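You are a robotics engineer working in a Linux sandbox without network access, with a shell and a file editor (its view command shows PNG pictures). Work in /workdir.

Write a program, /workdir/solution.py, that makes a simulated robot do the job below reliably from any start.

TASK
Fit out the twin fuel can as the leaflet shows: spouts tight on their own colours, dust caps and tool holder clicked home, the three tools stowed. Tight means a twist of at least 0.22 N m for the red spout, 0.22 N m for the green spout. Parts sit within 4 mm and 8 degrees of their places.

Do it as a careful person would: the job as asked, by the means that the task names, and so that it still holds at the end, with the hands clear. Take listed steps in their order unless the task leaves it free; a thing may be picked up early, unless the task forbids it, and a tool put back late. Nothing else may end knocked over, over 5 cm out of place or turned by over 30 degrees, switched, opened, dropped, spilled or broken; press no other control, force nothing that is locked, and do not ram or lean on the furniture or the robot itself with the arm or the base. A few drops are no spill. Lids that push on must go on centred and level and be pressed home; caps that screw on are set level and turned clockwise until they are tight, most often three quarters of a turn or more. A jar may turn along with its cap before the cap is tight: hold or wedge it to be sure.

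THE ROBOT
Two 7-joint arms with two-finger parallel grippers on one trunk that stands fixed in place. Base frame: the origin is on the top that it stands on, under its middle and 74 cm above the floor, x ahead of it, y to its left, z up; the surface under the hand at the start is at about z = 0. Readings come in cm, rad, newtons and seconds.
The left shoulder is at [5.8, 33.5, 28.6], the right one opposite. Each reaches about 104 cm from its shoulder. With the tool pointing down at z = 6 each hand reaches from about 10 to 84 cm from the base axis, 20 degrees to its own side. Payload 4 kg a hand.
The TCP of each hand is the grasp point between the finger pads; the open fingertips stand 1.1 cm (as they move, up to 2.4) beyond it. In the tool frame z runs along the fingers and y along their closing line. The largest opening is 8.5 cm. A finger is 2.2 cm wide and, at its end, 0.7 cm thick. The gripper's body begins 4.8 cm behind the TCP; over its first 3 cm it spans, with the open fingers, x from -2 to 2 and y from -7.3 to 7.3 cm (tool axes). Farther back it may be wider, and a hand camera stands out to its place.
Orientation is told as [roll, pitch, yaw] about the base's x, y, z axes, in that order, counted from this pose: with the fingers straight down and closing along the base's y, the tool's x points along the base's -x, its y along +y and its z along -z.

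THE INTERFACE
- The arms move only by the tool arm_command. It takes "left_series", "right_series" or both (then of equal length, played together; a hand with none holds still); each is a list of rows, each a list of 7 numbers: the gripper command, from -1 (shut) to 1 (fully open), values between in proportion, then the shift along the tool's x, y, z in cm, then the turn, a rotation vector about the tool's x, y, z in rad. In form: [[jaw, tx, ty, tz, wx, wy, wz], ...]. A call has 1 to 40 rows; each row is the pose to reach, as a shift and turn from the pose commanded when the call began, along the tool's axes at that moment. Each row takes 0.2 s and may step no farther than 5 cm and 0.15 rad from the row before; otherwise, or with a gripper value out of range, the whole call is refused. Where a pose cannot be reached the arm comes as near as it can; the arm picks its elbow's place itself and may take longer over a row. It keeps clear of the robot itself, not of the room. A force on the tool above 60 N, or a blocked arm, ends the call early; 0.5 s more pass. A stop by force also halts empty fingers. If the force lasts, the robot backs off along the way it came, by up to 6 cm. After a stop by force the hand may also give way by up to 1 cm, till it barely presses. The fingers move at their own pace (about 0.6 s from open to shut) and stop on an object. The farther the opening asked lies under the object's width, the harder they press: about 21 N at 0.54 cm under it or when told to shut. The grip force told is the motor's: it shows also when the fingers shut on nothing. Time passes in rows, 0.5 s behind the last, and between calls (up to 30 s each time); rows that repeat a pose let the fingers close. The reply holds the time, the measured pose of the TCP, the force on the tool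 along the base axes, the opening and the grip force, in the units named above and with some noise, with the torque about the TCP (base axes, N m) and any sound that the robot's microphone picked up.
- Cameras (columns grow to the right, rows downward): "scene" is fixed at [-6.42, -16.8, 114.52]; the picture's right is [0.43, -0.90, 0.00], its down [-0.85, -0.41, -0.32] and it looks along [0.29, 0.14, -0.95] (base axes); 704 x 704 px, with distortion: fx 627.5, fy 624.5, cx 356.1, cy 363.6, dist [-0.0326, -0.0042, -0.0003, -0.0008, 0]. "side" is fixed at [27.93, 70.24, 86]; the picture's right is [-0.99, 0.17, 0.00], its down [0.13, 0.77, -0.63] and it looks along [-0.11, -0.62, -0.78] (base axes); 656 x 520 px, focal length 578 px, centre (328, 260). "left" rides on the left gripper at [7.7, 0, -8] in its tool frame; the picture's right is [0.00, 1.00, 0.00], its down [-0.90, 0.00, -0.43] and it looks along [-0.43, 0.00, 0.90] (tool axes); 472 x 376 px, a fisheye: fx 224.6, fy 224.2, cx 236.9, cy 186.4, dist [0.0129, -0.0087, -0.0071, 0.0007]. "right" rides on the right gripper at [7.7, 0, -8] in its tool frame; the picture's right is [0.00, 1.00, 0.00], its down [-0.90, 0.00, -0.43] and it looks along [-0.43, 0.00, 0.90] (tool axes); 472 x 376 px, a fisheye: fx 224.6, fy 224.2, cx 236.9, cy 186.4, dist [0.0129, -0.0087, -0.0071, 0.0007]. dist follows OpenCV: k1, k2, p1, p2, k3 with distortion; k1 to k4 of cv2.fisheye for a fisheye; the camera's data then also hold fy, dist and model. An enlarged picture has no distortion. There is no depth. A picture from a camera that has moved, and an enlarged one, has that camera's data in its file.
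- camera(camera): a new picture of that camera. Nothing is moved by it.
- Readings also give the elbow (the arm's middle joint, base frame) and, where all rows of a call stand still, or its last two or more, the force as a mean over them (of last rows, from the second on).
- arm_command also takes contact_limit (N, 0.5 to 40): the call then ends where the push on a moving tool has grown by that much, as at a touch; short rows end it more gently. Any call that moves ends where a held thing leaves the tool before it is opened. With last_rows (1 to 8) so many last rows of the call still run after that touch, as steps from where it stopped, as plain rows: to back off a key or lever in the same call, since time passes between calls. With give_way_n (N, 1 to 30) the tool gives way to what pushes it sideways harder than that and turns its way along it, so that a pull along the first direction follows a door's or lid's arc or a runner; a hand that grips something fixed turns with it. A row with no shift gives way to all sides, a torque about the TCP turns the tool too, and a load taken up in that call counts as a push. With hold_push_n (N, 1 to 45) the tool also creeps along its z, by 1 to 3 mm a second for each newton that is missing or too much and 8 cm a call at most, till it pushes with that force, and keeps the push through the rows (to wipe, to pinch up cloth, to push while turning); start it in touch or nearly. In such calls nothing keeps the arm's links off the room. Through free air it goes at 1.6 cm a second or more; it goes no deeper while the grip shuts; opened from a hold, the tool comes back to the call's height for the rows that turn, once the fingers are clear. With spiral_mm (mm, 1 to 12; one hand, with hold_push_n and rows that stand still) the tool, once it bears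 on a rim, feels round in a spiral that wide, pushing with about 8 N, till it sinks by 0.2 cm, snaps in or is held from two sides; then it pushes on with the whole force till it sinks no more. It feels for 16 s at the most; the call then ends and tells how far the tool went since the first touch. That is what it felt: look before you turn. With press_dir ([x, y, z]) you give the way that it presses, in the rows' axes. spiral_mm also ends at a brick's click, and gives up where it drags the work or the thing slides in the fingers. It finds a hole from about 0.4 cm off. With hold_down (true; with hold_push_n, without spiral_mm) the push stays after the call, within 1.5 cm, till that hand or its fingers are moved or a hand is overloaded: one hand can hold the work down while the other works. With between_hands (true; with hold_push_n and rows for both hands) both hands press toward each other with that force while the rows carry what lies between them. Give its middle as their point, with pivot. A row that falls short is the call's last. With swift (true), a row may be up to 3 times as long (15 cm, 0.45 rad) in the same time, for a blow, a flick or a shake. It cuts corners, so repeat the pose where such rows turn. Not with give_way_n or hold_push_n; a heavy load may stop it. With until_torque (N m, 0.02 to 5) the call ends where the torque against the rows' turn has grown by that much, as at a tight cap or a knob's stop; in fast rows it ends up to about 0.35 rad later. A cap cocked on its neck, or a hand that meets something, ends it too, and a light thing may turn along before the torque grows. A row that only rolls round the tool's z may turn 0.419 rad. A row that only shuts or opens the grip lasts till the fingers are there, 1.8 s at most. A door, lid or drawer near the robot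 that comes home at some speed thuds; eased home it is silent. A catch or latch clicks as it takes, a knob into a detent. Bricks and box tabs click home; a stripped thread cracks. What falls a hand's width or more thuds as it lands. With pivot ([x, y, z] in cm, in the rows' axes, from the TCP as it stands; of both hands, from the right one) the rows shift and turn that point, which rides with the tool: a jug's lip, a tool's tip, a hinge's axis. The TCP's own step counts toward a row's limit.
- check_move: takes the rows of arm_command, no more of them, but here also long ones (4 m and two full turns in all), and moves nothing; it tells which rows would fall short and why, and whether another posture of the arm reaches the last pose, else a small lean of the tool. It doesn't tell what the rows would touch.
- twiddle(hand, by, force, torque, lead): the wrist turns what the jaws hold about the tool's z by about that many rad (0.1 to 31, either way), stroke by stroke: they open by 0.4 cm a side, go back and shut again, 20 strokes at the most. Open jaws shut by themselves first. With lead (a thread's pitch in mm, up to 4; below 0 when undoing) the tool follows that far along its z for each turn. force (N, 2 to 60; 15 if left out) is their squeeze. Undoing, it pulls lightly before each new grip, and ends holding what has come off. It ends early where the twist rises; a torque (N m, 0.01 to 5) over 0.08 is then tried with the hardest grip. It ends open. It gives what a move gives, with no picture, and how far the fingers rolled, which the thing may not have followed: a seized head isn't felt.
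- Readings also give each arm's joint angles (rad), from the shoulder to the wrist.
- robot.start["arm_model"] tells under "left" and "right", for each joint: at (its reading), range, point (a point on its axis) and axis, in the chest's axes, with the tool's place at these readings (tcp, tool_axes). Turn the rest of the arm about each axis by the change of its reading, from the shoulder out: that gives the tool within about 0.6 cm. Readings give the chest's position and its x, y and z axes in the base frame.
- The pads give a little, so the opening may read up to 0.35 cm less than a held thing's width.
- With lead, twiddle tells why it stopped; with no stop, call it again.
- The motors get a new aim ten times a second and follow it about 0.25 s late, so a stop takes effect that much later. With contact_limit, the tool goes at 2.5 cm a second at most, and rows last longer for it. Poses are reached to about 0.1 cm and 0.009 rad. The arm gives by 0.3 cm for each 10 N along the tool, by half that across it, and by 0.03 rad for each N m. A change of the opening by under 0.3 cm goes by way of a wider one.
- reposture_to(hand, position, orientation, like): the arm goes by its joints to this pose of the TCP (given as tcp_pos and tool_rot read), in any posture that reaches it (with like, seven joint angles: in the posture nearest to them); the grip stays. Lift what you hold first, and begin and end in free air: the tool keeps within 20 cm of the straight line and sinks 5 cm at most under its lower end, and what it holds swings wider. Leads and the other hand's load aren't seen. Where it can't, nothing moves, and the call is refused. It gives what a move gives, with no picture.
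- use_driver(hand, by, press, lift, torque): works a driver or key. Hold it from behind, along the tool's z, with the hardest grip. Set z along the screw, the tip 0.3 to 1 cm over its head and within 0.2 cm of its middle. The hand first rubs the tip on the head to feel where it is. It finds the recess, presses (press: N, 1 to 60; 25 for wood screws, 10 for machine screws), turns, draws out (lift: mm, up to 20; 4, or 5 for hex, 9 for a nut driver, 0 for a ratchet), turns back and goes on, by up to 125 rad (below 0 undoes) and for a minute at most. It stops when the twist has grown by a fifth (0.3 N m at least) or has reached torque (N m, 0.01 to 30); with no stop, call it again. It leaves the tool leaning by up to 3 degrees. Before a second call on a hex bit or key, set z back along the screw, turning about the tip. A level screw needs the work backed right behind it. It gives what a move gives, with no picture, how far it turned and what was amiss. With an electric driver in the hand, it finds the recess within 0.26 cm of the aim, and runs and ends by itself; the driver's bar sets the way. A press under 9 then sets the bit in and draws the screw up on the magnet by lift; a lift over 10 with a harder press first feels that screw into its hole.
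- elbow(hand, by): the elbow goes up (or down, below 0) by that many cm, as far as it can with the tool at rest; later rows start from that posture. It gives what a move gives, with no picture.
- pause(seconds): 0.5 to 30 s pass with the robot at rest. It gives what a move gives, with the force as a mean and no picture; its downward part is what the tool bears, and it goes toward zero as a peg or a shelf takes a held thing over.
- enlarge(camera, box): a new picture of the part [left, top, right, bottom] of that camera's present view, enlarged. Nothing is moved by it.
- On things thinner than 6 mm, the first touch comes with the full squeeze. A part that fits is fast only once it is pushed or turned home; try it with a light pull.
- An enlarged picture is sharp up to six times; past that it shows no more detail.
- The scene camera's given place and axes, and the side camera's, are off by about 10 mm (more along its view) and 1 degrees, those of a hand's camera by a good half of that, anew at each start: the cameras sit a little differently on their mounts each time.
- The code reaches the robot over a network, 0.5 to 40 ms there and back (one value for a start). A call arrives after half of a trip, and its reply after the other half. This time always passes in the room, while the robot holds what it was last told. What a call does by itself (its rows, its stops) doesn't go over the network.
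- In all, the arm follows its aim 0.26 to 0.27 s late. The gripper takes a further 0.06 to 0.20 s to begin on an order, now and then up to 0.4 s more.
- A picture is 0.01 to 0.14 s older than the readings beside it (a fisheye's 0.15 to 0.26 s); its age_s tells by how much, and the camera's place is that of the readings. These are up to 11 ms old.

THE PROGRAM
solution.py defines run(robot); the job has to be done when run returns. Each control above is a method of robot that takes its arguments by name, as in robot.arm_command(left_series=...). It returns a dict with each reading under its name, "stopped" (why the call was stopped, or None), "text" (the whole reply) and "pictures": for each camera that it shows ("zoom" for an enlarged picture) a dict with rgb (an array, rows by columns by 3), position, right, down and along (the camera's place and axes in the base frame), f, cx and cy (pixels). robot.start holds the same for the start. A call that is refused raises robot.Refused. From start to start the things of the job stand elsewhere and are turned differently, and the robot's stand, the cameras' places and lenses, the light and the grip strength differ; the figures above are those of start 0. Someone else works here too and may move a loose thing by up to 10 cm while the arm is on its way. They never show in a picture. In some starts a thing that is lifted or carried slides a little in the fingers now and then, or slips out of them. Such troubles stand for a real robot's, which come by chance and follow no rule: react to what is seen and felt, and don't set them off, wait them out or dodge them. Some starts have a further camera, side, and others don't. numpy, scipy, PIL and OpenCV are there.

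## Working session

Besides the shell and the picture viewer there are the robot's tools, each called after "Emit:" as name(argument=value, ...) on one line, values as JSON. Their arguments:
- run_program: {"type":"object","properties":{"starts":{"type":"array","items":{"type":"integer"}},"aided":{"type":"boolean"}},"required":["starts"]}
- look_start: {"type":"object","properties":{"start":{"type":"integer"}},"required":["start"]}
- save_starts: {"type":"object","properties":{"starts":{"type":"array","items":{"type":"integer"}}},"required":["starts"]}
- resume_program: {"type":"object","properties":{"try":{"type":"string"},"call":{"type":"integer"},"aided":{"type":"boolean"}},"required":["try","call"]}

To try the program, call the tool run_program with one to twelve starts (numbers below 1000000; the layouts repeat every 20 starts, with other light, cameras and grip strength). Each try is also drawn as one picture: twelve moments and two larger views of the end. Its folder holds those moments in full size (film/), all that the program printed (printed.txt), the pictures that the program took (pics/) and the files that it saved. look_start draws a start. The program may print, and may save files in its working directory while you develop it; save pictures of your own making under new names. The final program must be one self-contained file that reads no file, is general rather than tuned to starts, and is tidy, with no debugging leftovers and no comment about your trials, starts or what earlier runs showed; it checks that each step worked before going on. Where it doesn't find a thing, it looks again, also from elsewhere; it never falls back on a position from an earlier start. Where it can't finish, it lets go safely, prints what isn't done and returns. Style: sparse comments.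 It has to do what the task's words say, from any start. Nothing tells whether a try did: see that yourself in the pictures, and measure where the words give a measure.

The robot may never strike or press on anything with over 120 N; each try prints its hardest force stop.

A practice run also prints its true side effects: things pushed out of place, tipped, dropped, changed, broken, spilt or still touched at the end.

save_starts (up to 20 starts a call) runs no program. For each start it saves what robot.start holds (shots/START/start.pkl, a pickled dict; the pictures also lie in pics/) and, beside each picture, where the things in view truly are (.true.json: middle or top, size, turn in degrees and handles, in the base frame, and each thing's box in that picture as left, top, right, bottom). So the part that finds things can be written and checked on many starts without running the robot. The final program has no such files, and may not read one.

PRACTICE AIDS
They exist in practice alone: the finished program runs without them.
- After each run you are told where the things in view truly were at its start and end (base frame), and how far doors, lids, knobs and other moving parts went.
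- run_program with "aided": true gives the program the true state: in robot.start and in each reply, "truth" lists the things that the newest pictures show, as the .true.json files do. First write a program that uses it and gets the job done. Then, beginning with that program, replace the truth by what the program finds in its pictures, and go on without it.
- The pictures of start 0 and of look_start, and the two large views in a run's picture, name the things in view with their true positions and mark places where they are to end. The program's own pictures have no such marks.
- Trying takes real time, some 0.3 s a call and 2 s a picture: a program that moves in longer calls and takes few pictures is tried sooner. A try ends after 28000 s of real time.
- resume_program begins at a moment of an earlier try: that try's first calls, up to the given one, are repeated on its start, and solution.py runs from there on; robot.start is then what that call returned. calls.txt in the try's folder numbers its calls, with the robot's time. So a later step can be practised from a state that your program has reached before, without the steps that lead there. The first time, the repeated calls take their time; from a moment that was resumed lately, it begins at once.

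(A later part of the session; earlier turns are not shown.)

```bash
cd /workdir; cat src/50_hands.py src/65_scout.py
```

```text
# ---------------------------------------------------------------- hands

def way_length(*path):
    return sum(norm((b - a) * [2, 2, 1.5, 1.5, 1, 1, 0.5], axis=-1) for a, b in zip(path, path[1:]))


def way_between(a, b):
    return np.linspace(a, b, int(np.abs(b - a).max() / 0.025) + 2)


class Route:
    """Joint angles to pass through so that an arm keeps clear of everything."""

    def __init__(self, hand, goal):
        self.hand, self.start, self.goal = hand, hand.joints, goal
        self.ends = np.array([self.start, goal])
        self.room_at_ends = hand.clearance(self.ends) - 0.15

    def find(self):
        if self.joined(self.start, self.goal):
            return [self.goal]
        return self.detour() or self.shortened(self.explore())

    def clear(self, joints):
        away = np.abs(joints[:, None] - self.ends).max(-1)
        return self.hand.clearance(joints) >= np.minimum((self.room_at_ends + 4 * away).min(1), 2.0)

    def joined(self, a, b):
        joints = way_between(a, b)
        return self.clear(joints[::6]).all() and self.clear(joints).all()

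    def scatter(self, spread, count):
        """Postures round the straight way."""
        random = self.hand.random
        shares = np.clip(random.uniform(-0.3, 1.3, (count, 1)), 0, 1)
        vias = self.start + shares * (self.goal - self.start) + random.normal(0, spread, (count, 7))
        return np.clip(vias, JOINT_LOW + 0.2, JOINT_HIGH - 0.2)

    def detour(self):
        """A way by one or two postures, if there is one."""
        start, goal = self.ends
        first, last = [], []
        for spread in (0.2, 0.3, 0.45, 0.6, 0.8, 1.0):
            vias = self.scatter(spread, 120)
            vias = vias[self.clear(vias)]
            for via in vias[np.argsort(way_length(start, vias, goal))[:40]]:
                leaves, arrives = self.joined(start, via), self.joined(via, goal)
                if leaves and arrives:
                    return [via, goal]
                first += [via] * bool(leaves)
                last += [via] * bool(arrives)
            pairs = itertools.product(first, last)
            for a, b in sorted(pairs, key=lambda pair: way_length(start, *pair, goal))[:40]:
                if self.joined(a, b):
                    return [a, b, goal]
        return None

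    def explore(self):
        """Grows trees of free ways from both ends until they meet."""
        trees = [[self.start]], [[self.goal]]
        for number, aim in enumerate(self.scatter(1.0, 800)):
            growing, following = trees if number % 2 else trees[::-1]
            if self.extend(growing, aim, 40) and self.extend(following, growing[-1][-1], 400):
                if np.allclose(growing[-1][-1], following[-1][-1]):
                    return trees[0][-1] + trees[1][-1][-2::-1]
        raise NoWay(f"no free way for the {self.hand.name} arm")

    def extend(self, tree, aim, most):
        """Adds a branch toward the aim, as far as it is free; tells whether it did."""
        path = tree[way_length(np.array([path[-1] for path in tree]), aim).argmin()]
        steps, reached = way_between(path[-1], aim)[1:most], None
        for part in np.array_split(steps, len(steps) // 20 + 1):
            if not self.clear(part).all():
                break
            reached = part[-1]
        if reached is not None:
            tree.append(path + [reached])
        return reached is not None

    def shortened(self, path):
        if len(path) < 2:
            return []
        skip = next((n for n in range(len(path) - 1, 1, -1) if self.joined(path[0], path[n])), 1)
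        return [path[skip], *self.shortened(path[skip:])]


class Hand:
    """One arm with its gripper and camera."""

    def __init__(self, robot, room, name, side):
        self.robot, self.room, self.name, self.side = robot, room, name, side
        self.other = None
        self.jaw = 1.0
        self.held = self.hold = self.width = None
        self.clicks = 0
        self.lens = Lens(robot.start["pictures"][name])
        self.random = np.random.default_rng(0)
        self.read(robot.start)
        self.lens.nominal = inv(self.pose) @ camera_pose(robot.start["pictures"][name])

    def read(self, reply):
        key = self.name + "_"
        self.pose = shift(*reply[key + "tcp_pos"])
        self.pose[:3, :3] = Rotation.from_euler("xyz", reply[key + "tool_rot"]).as_matrix()
        self.pose = self.pose @ DOWN
        self.joints = np.array(reply[key + "joint angles"], float)
        self.gap = reply[key + "finger_gap"]
        self.force = np.array(reply.get(key + "mean force", reply[key + "contact_force"]), float)
        self.torque = np.array(reply[key + "torque"], float)

    def call(self, control, **arguments):
        try:
            reply = getattr(self.robot, control)(**arguments)
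        except self.robot.Refused as refusal:
            raise Refusal(f"{control} was refused: {refusal}") from None
        self.read(reply)
        self.other.read(reply)
        sounds = reply["text"].partition("heard:")[2]
        self.clicks += "click" in sounds or "snap" in sounds
        for hand in (self, self.other):
            if hand.held and hand.gap < min(0.3, 0.5 * hand.width):
                thing, hand.held = hand.held, None
                thing.last_place = hand.pose[:3, 3]
                raise Slipped(f"the {thing.name} left the fingers")
        return reply

    def held_pose(self):
        return self.pose @ self.hold

    def torque_about(self, point):
        """The torque on the tool about this point, in N m."""
        return self.torque + np.cross(self.pose[:3, 3] - point, self.force) / 100

    def pads(self):
        return self.pose @ shift(z=fingertip(self.gap) - 0.9)

    def rest(self, seconds=0.5):
        return self.call("pause", seconds=seconds)

    def send(self, steps, **options):
        rows = [[self.jaw, *map(float, step)] for step in steps]
        return self.call("arm_command", **{self.name + "_series": rows}, **options)

    def move(self, goal, pace=1.5, **options):
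        """Goes straight to the pose, pace cm a row. Tells why it stopped, if it did."""
        while True:
            way = vector_of(inv(self.pose) @ goal)
            count = int(max(norm(way[:3]) / pace, norm(way[3:]) / 0.09)) + 1
            shares = np.arange(1, min(count, 40) + 1)[:, None] / count
            reply = self.send(shares * way, **options)
            if "out of reach" in reply["text"]:
                raise Trouble(f"the {self.name} arm fell short")
            if reply["stopped"] or count <= 40:
                return reply["stopped"]

    def glide(self, goal, pace=1.5):
        """A straight move through free air."""
        stopped = self.move(goal, pace)
        if stopped:
            raise Trouble(f"the {self.name} hand was stopped: {stopped}")

    def rise(self, height, pace=1.0):
        self.glide(shift(z=height) @ self.pose, pace)

    def settle(self, goal, point=(0, 0, 0), tolerance=0.03):
        """Takes up the joints' play until a point of the tool is where the goal has it."""
        point = shift(*point)
        for gain in (1.0, 0.8, 0.7, 0.6, 0.5):
            error = vector_of(inv(self.pose @ point) @ goal @ point)
            if norm(error[:3]) < tolerance and norm(error[3:]) < tolerance / 4:
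                return
            self.glide(self.pose @ point @ motion(gain * error) @ inv(point))

    def open(self, gap):
        self.jaw = float(np.clip(2 * gap / OPEN - 1, -1, 1))
        self.held = None
        self.send(np.zeros((1, 6)))

    def shut(self):
        self.jaw = -1.0
        self.send(np.zeros((1, 6)))

    def balls(self):
        upper, fore, _ = arm_balls(self.side, self.joints)
        return np.vstack([upper, fore, self.tool_balls(self.pose)])

    def tool_balls(self, poses):
        balls = gripper_balls(max(self.gap, 0.0))
        if self.held:
            balls = np.vstack([balls, placed(self.hold, self.held.shape.balls())])
        return placed(poses, balls)

    def link_clearance(self, joints):
        """Room round the arm's links, also to its own gripper and to the parked other arm."""
        upper, fore, tool = arm_balls(self.side, joints)
        gripper = placed(tool, gripper_balls(OPEN)[::2])
        parked_elbow = np.array([-1, -37.5 * self.side, 70])
        parked = link_balls(shoulder_of(-self.side), parked_elbow, (0.4, 0.7, 1), 6.5)
        return np.minimum.reduce([gap_between(upper, gripper),
                                  gap_between(np.concatenate([fore, gripper], -2), parked) - 7,
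                                  self.room.clearance(np.concatenate([upper, fore], -2))])

    def clearance(self, joints):
        upper, fore, tool = arm_balls(self.side, joints)
        balls = self.tool_balls(tool)
        whole = np.concatenate([upper, fore, balls], -2)
        return np.minimum.reduce([self.room.clearance(whole, floor=TRAVEL_FLOOR),
                                  gap_between(upper, balls),
                                  gap_between(whole, self.other.balls()) - 2])

    def best_postures(self, *stages):
        """For each series of poses, the posture at its first pose that suits all, and its cost."""
        joints = [postures(self.side, poses) for poses in stages]
        cost = np.max([strain(self.side, q) for q in joints], 0)
        for a, b in zip(joints, joints[1:]):
            cost[np.abs(a - b).max(-1) > 1.2] = np.inf
        cost += 0.08 * np.abs(joints[0] - self.joints).max(-1)
        rows = np.arange(len(cost))[:, None]
        best = np.argsort(cost, 1)[:, :6]
        cost, joints = cost[rows, best], [q[rows, best] for q in joints]
        for q in joints:
            good = np.isfinite(cost)
            if good.any():
                free = self.link_clearance(q[good])
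                cost[good] += np.where(free > 0.5, 0.05 * (4 - free) ** 2, np.inf)
        return joints[0][rows[:, 0], cost.argmin(1)], cost.min(1)

    def swing(self, goal, splits=3):
        """One straight move of the joints, in parts where the tool would stray."""
        start = self.joints
        poses = forward(self.side, np.linspace(start, goal, 21))[2]
        path = poses[:, :3, 3]
        strays = norm(path - np.linspace(path[0], path[-1], 21), axis=1).max()
        sinks = min(path[0, 2], path[-1, 2]) - path[:, 2].min()
        if strays < 10 and sinks < 2.5:
            angles = Rotation.from_matrix((poses[-1] @ DOWN)[:3, :3]).as_euler("xyz")
            try:
                reply = self.call("reposture_to", hand=self.name, position=path[-1].tolist(),
                                  orientation=angles.tolist(), like=goal.tolist())
                if reply["stopped"]:
                    raise Trouble(f"the {self.name} arm was stopped: {reply['stopped']}")
                return np.abs(self.joints - goal).max() < 0.15
            except Refusal:
                splits -= 1
        if splits < 0:
            for pose in poses[5::5]:
                self.glide(pose)
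            return np.abs(self.joints - goal).max() < 0.4
        return self.swing((start + goal) / 2, splits) and self.swing(goal, splits)

    def travel(self, goal):
        """Goes by the joints to a posture, round whatever is in the way."""
        pose = forward(self.side, goal)[2]
        for _ in range(4):
            all(self.swing(joints) for joints in Route(self, goal).find())
            if np.abs(self.pose - pose).max() < 0.5 and np.abs(self.joints - goal)[4:].max() < 1:
                return
        raise Trouble(f"the {self.name} arm does not take the posture asked for")

    def park(self):
        poses = shift(24, 56 * self.side, 42) @ turn("z", ring_of(8)) @ DOWN
        if norm(self.pose[:3, 3] - poses[0, :3, 3]) > 2:
            joints, cost = self.best_postures(poses)
            self.travel(joints[cost.argmin()])

    def picture(self, points):
        """An enlarged picture that holds these points."""
        pixels = self.lens.pixels(carry(inv(self.pose), points))
        width, height = self.lens.size
        low, high = np.clip([pixels.min(0), pixels.max(0)], 0, (width, height))
        size = np.clip((high - low).max() + 16, 80, height)
        corner = np.clip((low + high - size) / 2, 0, (width - size, height - size))
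        box = [int(value) for value in (*corner, *(corner + size))]
        picture = self.robot.enlarge(camera=self.name, box=box)["pictures"]["zoom"]
        robot_balls = np.vstack([placed(self.pose, hiding_balls(self.gap)),
                                 placed(self.other.pose, gripper_balls(self.other.gap)),
                                 *arm_balls(self.other.side, self.other.joints)[:2]])
        carried = {hand.held: hand.held_pose() for hand in (self, self.other) if hand.held}
        return View(picture, self.lens, robot_balls, carried)

    def viewpoints(self, target, eyes):
        """Postures that look at the target from each eye, past the fingers, and their costs."""
        ahead = (target - eyes) / norm(target - eyes, axis=1, keepdims=True)
        frames = (shift(*eyes.T) @ turn("z", np.arctan2(ahead[:, 1], ahead[:, 0]))
                  @ turn("y", np.arccos(ahead[:, 2])))
        tool = turn("z", ring_of(8)) @ turn("y", 0.12) @ shift(*-self.lens.pose()[:3, 3])
        poses = compose(frames, tool)
        joints, cost = self.best_postures(poses)
        free = self.room.clearance(self.tool_balls(poses), floor=TRAVEL_FLOOR - 1)
        cost = np.where(free > 2.5, cost + 0.1 * (4 - free), np.inf).reshape(len(eyes), -1)
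        best = np.arange(len(eyes)), cost.argmin(1)
        return joints.reshape(len(eyes), -1, 7)[best], cost[best]
# ---------------------------------------------------------------- scouting

# Spots over which a hand's camera stands so that it sees the whole table
STATIONS = [(42, -22), (28, -32), (14, -12), (30, -4), (28, 12),
            (14, 24), (30, 40), (48, 30), (46, 4)]
MORE_STATIONS = [(50, -10), (14, -40), (44, -40), (22, -20), (8, 8),
                 (36, 24), (16, 46), (52, 16), (46, 44)]
LEVEL = np.array([2, 2, 1e-3, 1e-4, 1e-4, 0.3])
FACING = turn("z", -np.pi / 2)


def resting(shape, pose):
    """The thing turned as in the pose, with its middle above the origin and touching the table."""
    pose = shift(*-carry(pose, shape.middle[None])[0]) @ pose
    return shift(z=-carry(pose, shape.outline)[:, 2].min()) @ pose


def rests_of(shape):
    """Poses in which a thing may rest on the table, the usual one first."""
    tips = {STRAINER: (0, 77, 180), SPOUT: (0, 90, 102), CAP: (0, 90, 180),
            HOLDER: (0, 90, -90, 180), WEDGE: (84,), CRAYON: (90,), SPANNER: (90, -90)}
    turns = list(turn("x", np.radians(tips.get(shape, (0,)))))
    turns += list(turn("y", np.radians({HOLDER: (90, -90), WEDGE: (90,)}.get(shape, ()))))
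    return [resting(shape, each) for each in turns]


def searches_for(thing):
    """For each way of resting, the cues for the hull and the poses to try."""
    shape, colour = thing.shape, thing.colour
    if shape is CAN:
        tops = [(name, Shape([block(x, (-6.7, 6.7), (14.8, 15.6), 1.3)]))
                for name, x in HALVES.items()]
        return [(tops, turn("z", ring_of(48)))]
    if shape in (BLUE_TRAY, TOOL_TRAY):
        floor = Shape([block(*zip(shape.low[:2], shape.high[:2]), (0.4, 1))])
        return [([(colour, floor), ("edges", shape)], turn("z", span(0.5, 0.04)) @ FACING)]
    searches = []
    lifts = {RING: (0.2, 1.2), WEDGE: (0.5,), CRAYON: (0.8,), SPANNER: (0.5,)}
    for rest in rests_of(shape):
        usual, cues = not searches, [(colour, shape), ("edges", shape)]
        if shape in (SPOUT, CAP):
            cues = cues[:1]
        elif shape is STRAINER and usual:
            cues[0] = colour, Shape([post(1.9, (2.9, 3.6))])
        elif shape is HOLDER and usual:
            cues[0] = colour, Shape([block((-2.7, 2.7), (-1.1, 1.1), (9.2, 9.8)),
                                     post(0.75, (9.2, 9.8), -4.5), post(1.1, (9.2, 9.8), 4.5)])
        standing = shape.round and abs(rest[2, 2]) > 0.99
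        turns = turn("z", ring_of(1 if standing else int(4 * norm(shape.high - shape.low))))
        searches.append((cues, compose(shift(z=lifts.get(shape, (0.2,))), turns) @ rest))
    return searches


def twins_of(shape):
    """Half turns after which a thing looks much the same from afar."""
    if shape is SPANNER:
        return [turn("z", np.pi)]
    frames = {HOLDER: [np.eye(4)], CRAYON: [turn("x", np.pi / 2)], CAP: [turn("x", np.pi / 2)],
              WEDGE: turn("x", np.radians([85, 95]))}.get(shape, ())
    return [shift(*shape.middle) @ frame @ turn("z", np.pi) @ inv(frame) @ shift(*-shape.middle)
            for frame in frames]


def merit(shape, fit):
    """A fit's support, less where it leaves the thing leaning in the air or upside down."""
    tilt = tilt_of(fit.pose)
    leaning = min(abs(tilt - tilt_of(rest)) for rest in (np.eye(4), *rests_of(shape)))
    return fit.support - np.clip(leaning - 0.07, 0, 0.2) - 0.06 * (tilt > 2.9)


def round_about(centre, reach):
    return centre + reach * BALL


def eyes_round(target, distance, slants):
    way, slant = grid(ring_of(12), slants).T
    return target + distance * np.c_[np.sin(slant) * np.cos(way), np.sin(slant) * np.sin(way),
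                                     np.cos(slant)]


class Scout:
    """Finds and measures things with the hands' cameras."""

    def __init__(self, room, left, right):
        self.room, self.left, self.right = room, left, right

    def hands_for(self, place):
        return (self.left, self.right) if place[1] > 0 else (self.right, self.left)

    def stand(self, hand, target, eyes, costs=0.0):
        """Brings the hand's camera to the best of the eyes; tells which, or None."""
        joints, cost = hand.viewpoints(target, eyes)
        cost = cost + costs
        for best in np.argsort(cost)[:min(3, np.isfinite(cost).sum())]:
            hand.other.park()
            try:
                hand.travel(joints[best])
            except NoWay:
                continue
            hand.rest()
            return eyes[best]
        return None

    def wide_views(self, stations):
        views = []
        for x, y in stations:
            target = np.array([x + 2.0, y, 0])
            eyes = np.array([(x + dx, y + dy, 50.0) for dx, dy in grid([0, -5, 5], [0, -5, 5])])
            for hand in self.hands_for(target):
                if self.stand(hand, target, eyes, 0.4 * norm(eyes - eyes[0], axis=1)) is not None:
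                    views.append(hand.picture(circle(31, 0, *target[:2], step=12)[:, :3]))
                    break
        return views

    def calibrate(self, hand, can, far_views):
        """Finds how the hand's camera sits, from the can seen from several sides."""
        target = can.pose[:3, 3] + [0, 0, 17]
        wide, close, taken = [], [], []
        for distance, slants in ((33, (0.1, 0.3)), *[(24, (0.35, 0.55))] * 3):
            eyes = eyes_round(target, distance, slants)
            crowded = sum(np.exp(-norm(eyes - eye, axis=1) / 8) * 6 for eye in taken)
            eye = self.stand(hand, target, eyes, crowded)
            if eye is not None:
                taken.append(eye)
                wide.append(hand.picture(carry(can.pose, grid([-14, 14], [-8, 8], [16]))))
                close += [hand.picture(carry(can.pose, round_about([x, 0, 18], 4.8)))
                          for x in NECK_X.values()]
        if len(wide) < 2:
            raise Trouble(f"the {hand.name} camera gets no view of the can")
        pose = can.pose
        for reach, step in ((2.8, 0.4), (0.8, 0.2)):
            near = nudges(can.middle(pose), reach, step, span(0.3 * step, 0.075 * step),
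                          span(3 * step, 1.5 * step)) @ pose
            hints = [favourite(self.room, can, [view], near, step) for view in wide]
            fit = Fit(self.room, can, wide, pose, pose, LEVEL, None, 1.5 * step, hand.lens, hints)
            pose = fit.pose
        views = wide + close + [view for view in far_views if view.lens is hand.lens]
        for reach in (0.3, 0.15):
            fit = Fit(self.room, can, views, pose, pose, LEVEL, None, reach, hand.lens)
            pose = fit.pose
        if fit.support < 0.7:
            hand.lens.error = np.zeros(6)
            raise Trouble(f"the {hand.name} camera's views of the can do not agree")
        can.put(pose)

    def find_furniture(self, wall, leaflet, views):
        target = np.array([66.0, 12, 20])
        if self.stand(self.left, target, grid([40, 36], [12], [50])) is not None:
            views = views + [self.left.picture(target + grid([-6, 6], [-14, 14], [-18, 14]))]
        masks = [view.open_pixels(self.known()) for view in views]

        def best_of(shape, places, step):
            poses = shift(*places.T) @ FACING
            return poses[sum(edge_scores(view, shape.fixed_edges[::2], poses, step, mask)
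                             for view, mask in zip(views, masks)).argmax()]

        pose = best_of(LEAFLET, grid(56 + span(16, 0.5), span(60, 0.5)), 0.6)
        leaflet.put(self.refit(leaflet, views, pose, 0.5).pose)
        wall.put(best_of(WALL, grid(leaflet.pose[0, 3] + np.arange(8, 24, 0.2), [0]), 0.25))

    def known(self):
        """The things that hide what lies behind them."""
        return [thing for thing in self.room.placed()
                if thing.shape not in (UNSEEN, WALL, BLUE_TRAY, TOOL_TRAY)]

    def refit(self, thing, views, pose, reach):
        """Fits a resting thing that is within reach of the pose."""
        centre, upright = thing.middle(pose), abs(pose[2, 2]) > 0.99
        rays = [view.eye() - centre for view in views]
        stereo = max(angle_between(ray, rays[0]) for ray in rays) > 0.35
        standing = thing.shape.round and upright
        step = max(0.15, reach / 8)
        if thing.shape in (CAN, LEAFLET, BLUE_TRAY, TOOL_TRAY):
            lifts, spread = (0.0,), np.r_[LEVEL[:5], 0.03]
        elif stereo or standing:
            tilt = 0.01 if upright else 0.06
            lifts = span(0.75 if stereo and reach > 1 else 0.25, 0.25)
            spread = [1, 1, 0.4, tilt, tilt, 0.2]
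        else:
            lifts, spread = (0.0,), [1, 1, 0.01, 0.001, 0.001, 0.2]
        turns = (0.0,) if standing else span(0.6 * step, 0.15 * step)
        near = nudges(centre, reach, step, turns, lifts) @ pose
        pose = favourite(self.room, thing, views, near, step)
        return Fit(self.room, thing, views, pose, shift(*thing.middle(pose)), spread)

    def coloured(self, thing, pose, views):
        """Whether a thing that differs from another only by its colour shows it."""
        if thing.shape not in (SPOUT, CAP):
            return True
        points = carry(pose, line((0, 0, 0), (0, 0, 0.7 * thing.shape.high[2]))[:, :3])
        red, green, _ = np.vstack([sample(view.image, view.pixels(points)[None])[0]
                                   for view in views]).T
        return (np.percentile(red / (green + 1), 70) > 1.3) == (thing.colour == "red")

    def identify(self, thing, views, fallen=False):
        """Looks for the thing all over the views."""
        hull = Hull(views, self.known())
        searches = searches_for(thing)
        best, found = 0.0, None
        for cues, poses in searches if fallen else searches[:1]:
            candidates = hull.candidates(cues, poses, 3)
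            for score, pose in candidates:
                if score < max(0.2, 0.8 * candidates[0][0]):
                    break
                if thing.shape is CAN:
                    thing.put(pose)
                    return True
                fit = self.refit(thing, views, pose, 0.6)
                if fit.support > 0.6 and score * fit.support ** 2 > best:
                    best, found = score * fit.support ** 2, fit.pose
        thing.put(found)
        return found is not None

    def seek(self, thing):
        """Looks for a thing that is not where it was: near there first, then everywhere."""
        thing.put(None)
        rounds = [STATIONS, MORE_STATIONS]
        if thing.last_place is not None:
            centre = np.clip(thing.last_place[:2], (18, -40), (44, 40))
            rounds.insert(0, centre + [(-10, -10), (8, -10), (8, 10), (-10, 10)])
        for stations in rounds:
            views = self.wide_views(stations)
            if views and self.identify(thing, views, True) and self.inspect(thing):
                return
            thing.put(None)
        raise Trouble(f"the {thing.name} is nowhere to be seen")

    def close_views(self, thing):
        target = thing.middle()
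        size = norm(thing.shape.high - thing.shape.low) / 2
        eyes = eyes_round(target, 22 + 0.7 * size, (0.15, 0.35, 0.6))
        core = carry(thing.pose, 0.4 * thing.shape.middle + 0.6 * thing.shape.corners)
        others = {other: other.pose for other in self.room.placed([thing, *thing.riders])
                  if other.shape is not UNSEEN}
        costs = np.array([6 * (1 - in_sight(core, eye, others).mean()) for eye in eyes])
        costs += [3 * max(0.5 - angle_between(eye - target, (0, 0, 1)), 0) for eye in eyes]
        views = []
        for hand in self.hands_for(target):
            while len(views) < 2:
                eye = self.stand(hand, target, eyes, costs)
                if eye is None:
                    break
                costs += 6 * np.exp(-norm(eyes - eye, axis=1) / 10)
                views.append(self.picture_of(hand, thing, thing.pose, 1.5))
        return views

    def picture_of(self, hand, thing, pose, margin):
        shape = thing.shape
        return hand.picture(carry(pose, grid(*zip(shape.low - margin, shape.high + margin))))

    def confirm(self, thing, views, reach, twins=(), known=False):
        """Measures a thing that is within reach of its pose; a known pose needs less support."""
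        fit = self.refit(thing, views, thing.pose, reach)
        if thing.shape is CAN and reach > 0.5:
            unmoved = self.refit(thing, views, thing.pose, 0.15)
            fit = unmoved if unmoved.support > fit.support - 0.015 else fit
        fits = [self.refit(thing, views, fit.pose @ twin, 0.45) for twin in twins]
        fit = max([fit, *fits], key=lambda each: merit(thing.shape, each))
        stayed = known and norm(thing.middle(fit.pose) - thing.middle()) < 0.25
        if fit.support < (0.42 if stayed else 0.6) or not self.coloured(thing, fit.pose, views):
            return False
        thing.put(fit.pose)
        return True

    def line_up(self, can, mouth, views):
        """Shifts the can's pose to where close views show this place on it."""
        near = nudges(mouth[:3, 3], 0.32, 0.08, lifts=span(0.2, 0.1)) @ can.pose
        fit = Fit(self.room, can, views, can.pose, mouth, [0.2, 0.2, 0.07, 1e-3, 1e-3, 3e-3],
                  favourite(self.room, can, views, near, 0.1), 0.15)
        if fit.support > 0.72:
            can.put(shift(*(fit.pose @ inv(can.pose) @ mouth - mouth)[:2, 3]) @ can.pose)

    def inspect(self, thing):
        """Looks closely from two sides; tells whether the thing is there."""
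        views = self.close_views(thing)
        reach = 2.4 if thing.shape is CAN else 1.2
        return bool(views) and self.confirm(thing, views, reach, twins_of(thing.shape))

    def feel(self, hand, helper=None):
        """Measures how the held thing sits in the fingers; the helper's camera looks on."""
        thing = hand.held
        fit = self.held_fit(hand, self.held_views(hand, helper), hand.held_pose())
        if fit.support < 0.62:
            pads = hand.pads()
            size = norm(carry(hand.held_pose(), thing.shape.corners) - pads[:3, 3], axis=1).max()
            wide = [hand.picture(round_about(pads[:3, 3], size))]
            swung = pads @ turn("y", span(1.6, 0.4)) @ inv(pads) @ hand.held_pose()
            fits = [self.held_fit(hand, wide, pose) for pose in swung]
            best = max(fits, key=lambda each: each.support)
            if best.support > fit.support + 0.1:
                hand.hold = inv(hand.pose) @ best.pose
                fit = self.held_fit(hand, self.held_views(hand, helper), best.pose)
        if fit.support < 0.5:
            raise Trouble(f"the {thing.name} is not seen in the fingers")
        hand.hold = inv(hand.pose) @ fit.pose

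    def held_views(self, hand, helper):
        thing, pose = hand.held, hand.held_pose()
        views = [self.picture_of(each, thing, pose, 0.7) for each in (hand, helper) if each]
        if thing.shape.high[2] > 5:
            views.append(hand.picture(carry(pose, round_about([0, 0, 1], 3.5))))
        return views

    def held_fit(self, hand, views, pose):
        """Fits the held thing, which may have slid or swung between the pads."""
        thing, pads = hand.held, hand.pads()
        x, z, lean = grid(span(1.2, 0.15), span(1.2, 0.15), span(0.25, 0.05)).T
        slides = pads @ shift(x, 0, z) @ turn("y", lean) @ inv(pads)
        roll = 0.05 if thing.shape is SPANNER else 0.012
        guesses = [pose, favourite(self.room, thing, views, slides @ pose, 0.15)]
        if thing.shape is SPANNER:
            rolls = pads @ motion(grid([0], [0], [0], *[span(0.15, 0.025)] * 3)) @ inv(pads)
            guesses.append(favourite(self.room, thing, views, rolls @ pose, 0.15))
        fits = [Fit(self.room, thing, views, pose, pads, [0.4, 0.05, 0.4, roll, 0.1, roll], guess)
                for guess in guesses]
        return max(fits, key=lambda fit: fit.support + 0.05 * (fit is fits[0]))
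```

```bash
cd /workdir; python - <<'E'
import cv2
im=cv2.imread('runs/037_start147/film/10_1490s.png'); print(im.shape)
h,w=im.shape[:2]
cv2.imwrite('/tmp/m.png', cv2.resize(im[0:int(h*.42), int(w*.4):int(w*.85)],None,fx=3.5,fy=3.5,interpolation=cv2.INTER_CUBIC))
E
sed -n 325,375p src/70_job.py; cat src/30_arms.py
```

```text
(400, 640, 3)

    def astride(self, thing):
        """The tray over whose rim a cap is wedged, if it is."""
        for tray in self.trays:
            if thing.shape is CAP and tray.pose is not None and tilt_of(thing.pose) < 0.4:
                margins = tray.shape.high - np.abs((inv(tray.pose) @ thing.pose)[:3, 3])
                if -0.7 < margins[:2].min() < 1.2 and margins[2] > 0.2:
                    return tray
        return None

    def steadying(self, hand, reach, tray):
        """How the other hand can hold the tray down while this one pulls at the reach."""
        half = tray.shape.high[:2]
        spots = grid(span(half[0] - 2, 1.5), span(half[1] - 2, 1.5), [0.4])
        pulled = (inv(tray.pose) @ reach.pose)[:3, 3]
        resultants = spots + PULL / (STEADYING - PULL) * (spots - pulled)
        spots = spots[(np.abs(resultants[:, :2]) < half - 1).all(1)]
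        spots = spots[np.argsort(-norm(spots - pulled, axis=1))[:24:2]]
        balls = np.vstack([*arm_balls(hand.side, reach.joints)[:2],
                           placed(reach.pose, HOUSING_BALLS),
                           placed(shift(z=6) @ reach.pose, np.vstack([PALM_BALLS, HOUSING_BALLS]))])
        posts = [post(r + 3, (z - r - 3, z + r + 3), x, y) for x, y, z, r in balls]
        arm = self.room.add("arm", Shape(posts), None, np.eye(4))
        frames = compose(tray.pose @ shift(*spots.T), turn("z", ring_of(12)))
        found = reaches(hand.other, None, frames, PRESSES, (0,), 10.0)
        self.room.things.remove(arm)
        return min(filter(None, found), key=lambda each: each.cost, default=None)

    def unwedge(self, thing, tray):
        """One hand holds the tray down while the other draws the cap off its rim."""
        for hand, grip, reach in self.picks(thing, LIFT)[:12]:
            press = self.steadying(hand, reach, tray)
            if press:
                break
        else:
            raise Trouble(f"the {thing.name} is wedged where the hands cannot free it")
        self.grasp(hand, thing, grip, reach)
        other, start = hand.other, hand.pose
        other.open(0)
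        other.travel(press.joints)
        other.glide(shift(z=1.0) @ press.pose)
        other.move(shift(z=-0.8) @ press.pose, 0.2, contact_limit=4)
        self.push(other, STEADYING, np.zeros((10, 6)), hold_down=True)
        for _ in range(35):
            hand.send(np.zeros((40, 6)), hold_push_n=PULL, press_dir=hand.pose[2, :3].tolist())
            if hand.pose[2, 3] > start[2, 3] + 2.5:
                break
        else:
            self.push(hand, 1)
            self.let_go(hand, 3)
        other.rise(press.height)
# ---------------------------------------------------------------- arm model

UPPER_ARM, FOREARM, WRIST = 42.08, 31.43, 30.95
JOINT_LOW = np.array([-3.054, -2.199, -3.054, 0.035, -3.054, -2.042, -3.054])
JOINT_HIGH = np.array([3.054, 2.199, 3.054, 2.531, 3.054, 2.042, 3.054])
SWIVELS = span(1.4, 0.35)
OPEN = 8.5


def spin(axis, angle):
    return turn(axis, angle)[..., :3, :3]


def shoulder_of(side):
    return np.array([6.0, 33.0 * side, 28.57])


def forward(side, joints):
    """Elbow, wrist and tool pose at these joint angles."""
    q = np.moveaxis(joints, -1, 0)
    upper = spin("z", -side * q[0]) @ spin("y", q[1])
    fore = upper @ spin("z", side * q[2]) @ spin("y", q[3])
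    elbow = shoulder_of(side) + upper @ [0, 1.18 * side, UPPER_ARM]
    wrist = elbow + fore @ [0, -1.3 * side, FOREARM]
    tool = turn("z", side * q[6] + np.pi)
    tool[..., :3, :3] = fore @ spin("z", side * q[4]) @ spin("y", q[5]) @ tool[..., :3, :3]
    tool[..., :3, 3] = wrist + WRIST * tool[..., :3, 2]
    return elbow, wrist, tool


def postures(side, poses):
    """Joint angles (pose, posture, 7) for each elbow place and branch; nan where too far."""
    aim = (poses[:, :3, 3] - WRIST * poses[:, :3, 2] - shoulder_of(side))[:, None]
    swivel = SWIVELS[:, None]
    found = []
    for flip in (1, -1):
        wrist = aim
        for _ in range(3):
            reach = norm(wrist, axis=-1, keepdims=True)
            out = wrist / reach
            up = [0, 0, 1] - out * out[..., 2:]
            up /= norm(up, axis=-1, keepdims=True)
            cosine = (reach ** 2 - UPPER_ARM ** 2 - FOREARM ** 2) / (2 * UPPER_ARM * FOREARM)
            bend = np.arccos(np.clip(cosine, -1, 1))
            rise = np.arctan2(FOREARM * np.sin(bend), UPPER_ARM + FOREARM * np.cos(bend))
            link = np.cos(rise) * out + np.sin(rise) * (
                np.cos(swivel) * up + np.sin(swivel) * np.cross(out, up))
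            first = np.arctan2(flip * link[..., 1], flip * link[..., 0])
            second = flip * np.arccos(np.clip(link[..., 2], -1, 1))
            upper = spin("z", first) @ spin("y", second)
            rest = np.einsum("...ji,...j->...i", upper, wrist - UPPER_ARM * link)
            third = np.arctan2(rest[..., 1], rest[..., 0])
            fore = upper @ spin("z", third) @ spin("y", bend[..., 0])
            wrist = aim - side * (1.18 * upper[..., 1] - 1.3 * fore[..., 1])
        m = np.swapaxes(fore, -1, -2) @ poses[:, None, :3, :3]
        for sign in (1, -1):
            found.append(np.stack([
                -side * first, second, side * third, bend[..., 0],
                side * np.arctan2(sign * m[..., 1, 2], sign * m[..., 0, 2]),
                sign * np.arccos(np.clip(m[..., 2, 2], -1, 1)),
                side * np.arctan2(-sign * m[..., 2, 1], sign * m[..., 2, 0])], -1))
    return np.concatenate(found, 1)


def strain(side, joints):
    """How awkward the postures given by postures() are; inf at a joint's limit."""
    slack = np.minimum(joints - JOINT_LOW, JOINT_HIGH - joints)
    slack[..., 3] = np.minimum(slack[..., 3], joints[..., 3] - 0.3)
    cost = 8 * (np.maximum(0.45 - slack, 0) ** 2).sum(-1)
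    cost += 4 * np.maximum(0.35 - np.abs(joints[..., 5]), 0) ** 2
    cost += 0.5 * np.tile(side * SWIVELS + 0.25, 4) ** 2
    cost += 0.3 * (joints[..., 1] < 0) + 0.3 * (joints[..., 5] < 0)
    return np.where(slack.min(-1) > 0.08, cost, np.inf)


def fingertip(gap):
    """How far the fingertips stand beyond the TCP."""
    return np.sqrt(32.66 - (gap / 2 - 0.6) ** 2) - 3.28


def both_fingers(*balls):
    return np.vstack([*balls, np.vstack(balls) * [1, -1, 1, 1]])


def outer_link(gap, count):
    return np.linspace((0, gap / 2 + 2.5, fingertip(gap) - 5.3, 1.4),
                       (0, 5.7 + 0.8 * gap / OPEN, -6.55 - 2.65 * gap / OPEN, 1.4), count)


def finger_balls(gap):
    """Balls (x, y, z, radius) in the tool's frame."""
    tip, pad = fingertip(gap), gap / 2
    balls = [(x, pad + 0.35, tip - 0.35, 0.35) for x in (-0.72, -0.25, 0.25, 0.72)]
    balls += [(x, pad + 0.68, tip - back, 0.68) for x in (-0.45, 0.45) for back in (1.1, 2, 2.9)]
    balls += [(x, pad + 1.0, tip - 4.3, 1.0) for x in (-0.9, 0.9)]
    return both_fingers(balls, outer_link(gap, 3))


PALM_BALLS = np.array([(0, y, -7.0, 2.2) for y in (-2.6, 0, 2.6)])
HOUSING_BALLS = np.array(
    [(0, 0, -10.5, 4.4), (0, 0, -14.5, 4.6), (-4.0, 0, -10.5, 2.8), (8.4, 0, -10.2, 3.0),
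     (5.0, 0, -10.8, 2.2), (4.8, -2.5, -15.2, 3.3), (4.8, 2.5, -15.2, 3.3)]
    + [(0, 0, -back, 5.6) for back in (19, 23, 27)])


def gripper_balls(gap):
    return np.vstack([finger_balls(gap), PALM_BALLS, HOUSING_BALLS])


def hiding_balls(gap):
    """The parts of a gripper that stand in its own camera's view."""
    inner = [np.linspace((x, 1.27, -7.85, 0.7), (x, gap / 2 + 0.67, fingertip(gap) - 4.57, 0.7), 8)
             for x in (-1.3, 1.3)]
    return np.vstack([finger_balls(gap), PALM_BALLS, both_fingers(*inner, outer_link(gap, 6))])


def placed(poses, balls):
    centres = carry(poses, balls[:, :3])
    return np.concatenate([centres, np.broadcast_to(balls[:, 3:], centres.shape[:-1] + (1,))], -1)


def link_balls(start, end, shares, radius):
    centres = start[..., None, :] + np.array(shares)[:, None] * (end - start)[..., None, :]
    return np.concatenate([centres, np.full(centres.shape[:-1] + (1,), radius)], -1)


def arm_balls(side, joints):
    """Balls over the upper arm and the forearm, and the tool's pose."""
    elbow, wrist, tool = forward(side, joints)
    return (link_balls(shoulder_of(side), elbow, np.linspace(0.4, 1, 6), 6.5),
            link_balls(elbow, wrist, np.linspace(0.15, 1, 7), 6.2), tool)


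def gap_between(a, b):
    """Least distance between two sets of balls (..., n, 4) and (..., m, 4)."""
    squares = ((a[..., :, None, :3] ** 2).sum(-1) + (b[..., None, :, :3] ** 2).sum(-1)
               - 2 * a[..., :3] @ np.swapaxes(b[..., :3], -1, -2))
    distance = np.sqrt(np.maximum(squares, 0)) - a[..., :, None, 3] - b[..., None, :, 3]
    return distance.min((-1, -2))


TRUNK = Shape([post(5.2, (0, 5.5)), post(4, (0, 9)), block((-14, 7.8), (-3, 3), (8.5, 11.4)),
               *(post(3, (z, z + 6), 2 - 0.36 * z) for z in range(11, 55, 6)),
               block((-35, -2), (-14, 14), (55, 90)),
               post(5.5, (0, 34), 6, 33), post(5.5, (0, 34), 6, -33)])
TRAVEL_FLOOR = 10.0
UNSEEN = Shape([block((12, 100), (-70, 70), (0, 22)), block((56, 100), (-70, 70), (0, 29)),
                block((65, 100), (-70, 70), (0, 150))])


class Room:
    """What stands where, and how far balls keep from it."""

    def __init__(self):
        self.trunk = Thing("trunk", TRUNK, pose=np.eye(4))
        self.things = [self.trunk]

    def add(self, *description):
        self.things.append(Thing(*description))
        return self.things[-1]

    def placed(self, without=()):
        return [thing for thing in self.things if thing.pose is not None and thing not in without]

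    def clearance(self, balls, without=(), horizon=4.0, floor=0.0):
        centres, radii = balls[..., :3], balls[..., 3]
        x, y, z = np.moveaxis(centres, -1, 0)
        free = np.minimum.reduce([z - floor, x + 30, 85 - np.abs(y)]) - radii
        for thing in self.placed(without):
            shape = thing.shape
            local = (centres - thing.pose[:3, 3]) @ thing.pose[:3, :3]
            outside = np.maximum(shape.low - local, local - shape.high).max(-1)
            near = outside - radii < np.minimum(free, horizon)
            if near.any():
                distance = solid_distance(shape.solids, local[near]) - radii[near]
                free[near] = np.minimum(free[near], distance)
        return np.minimum(free.min(-1), horizon)
```

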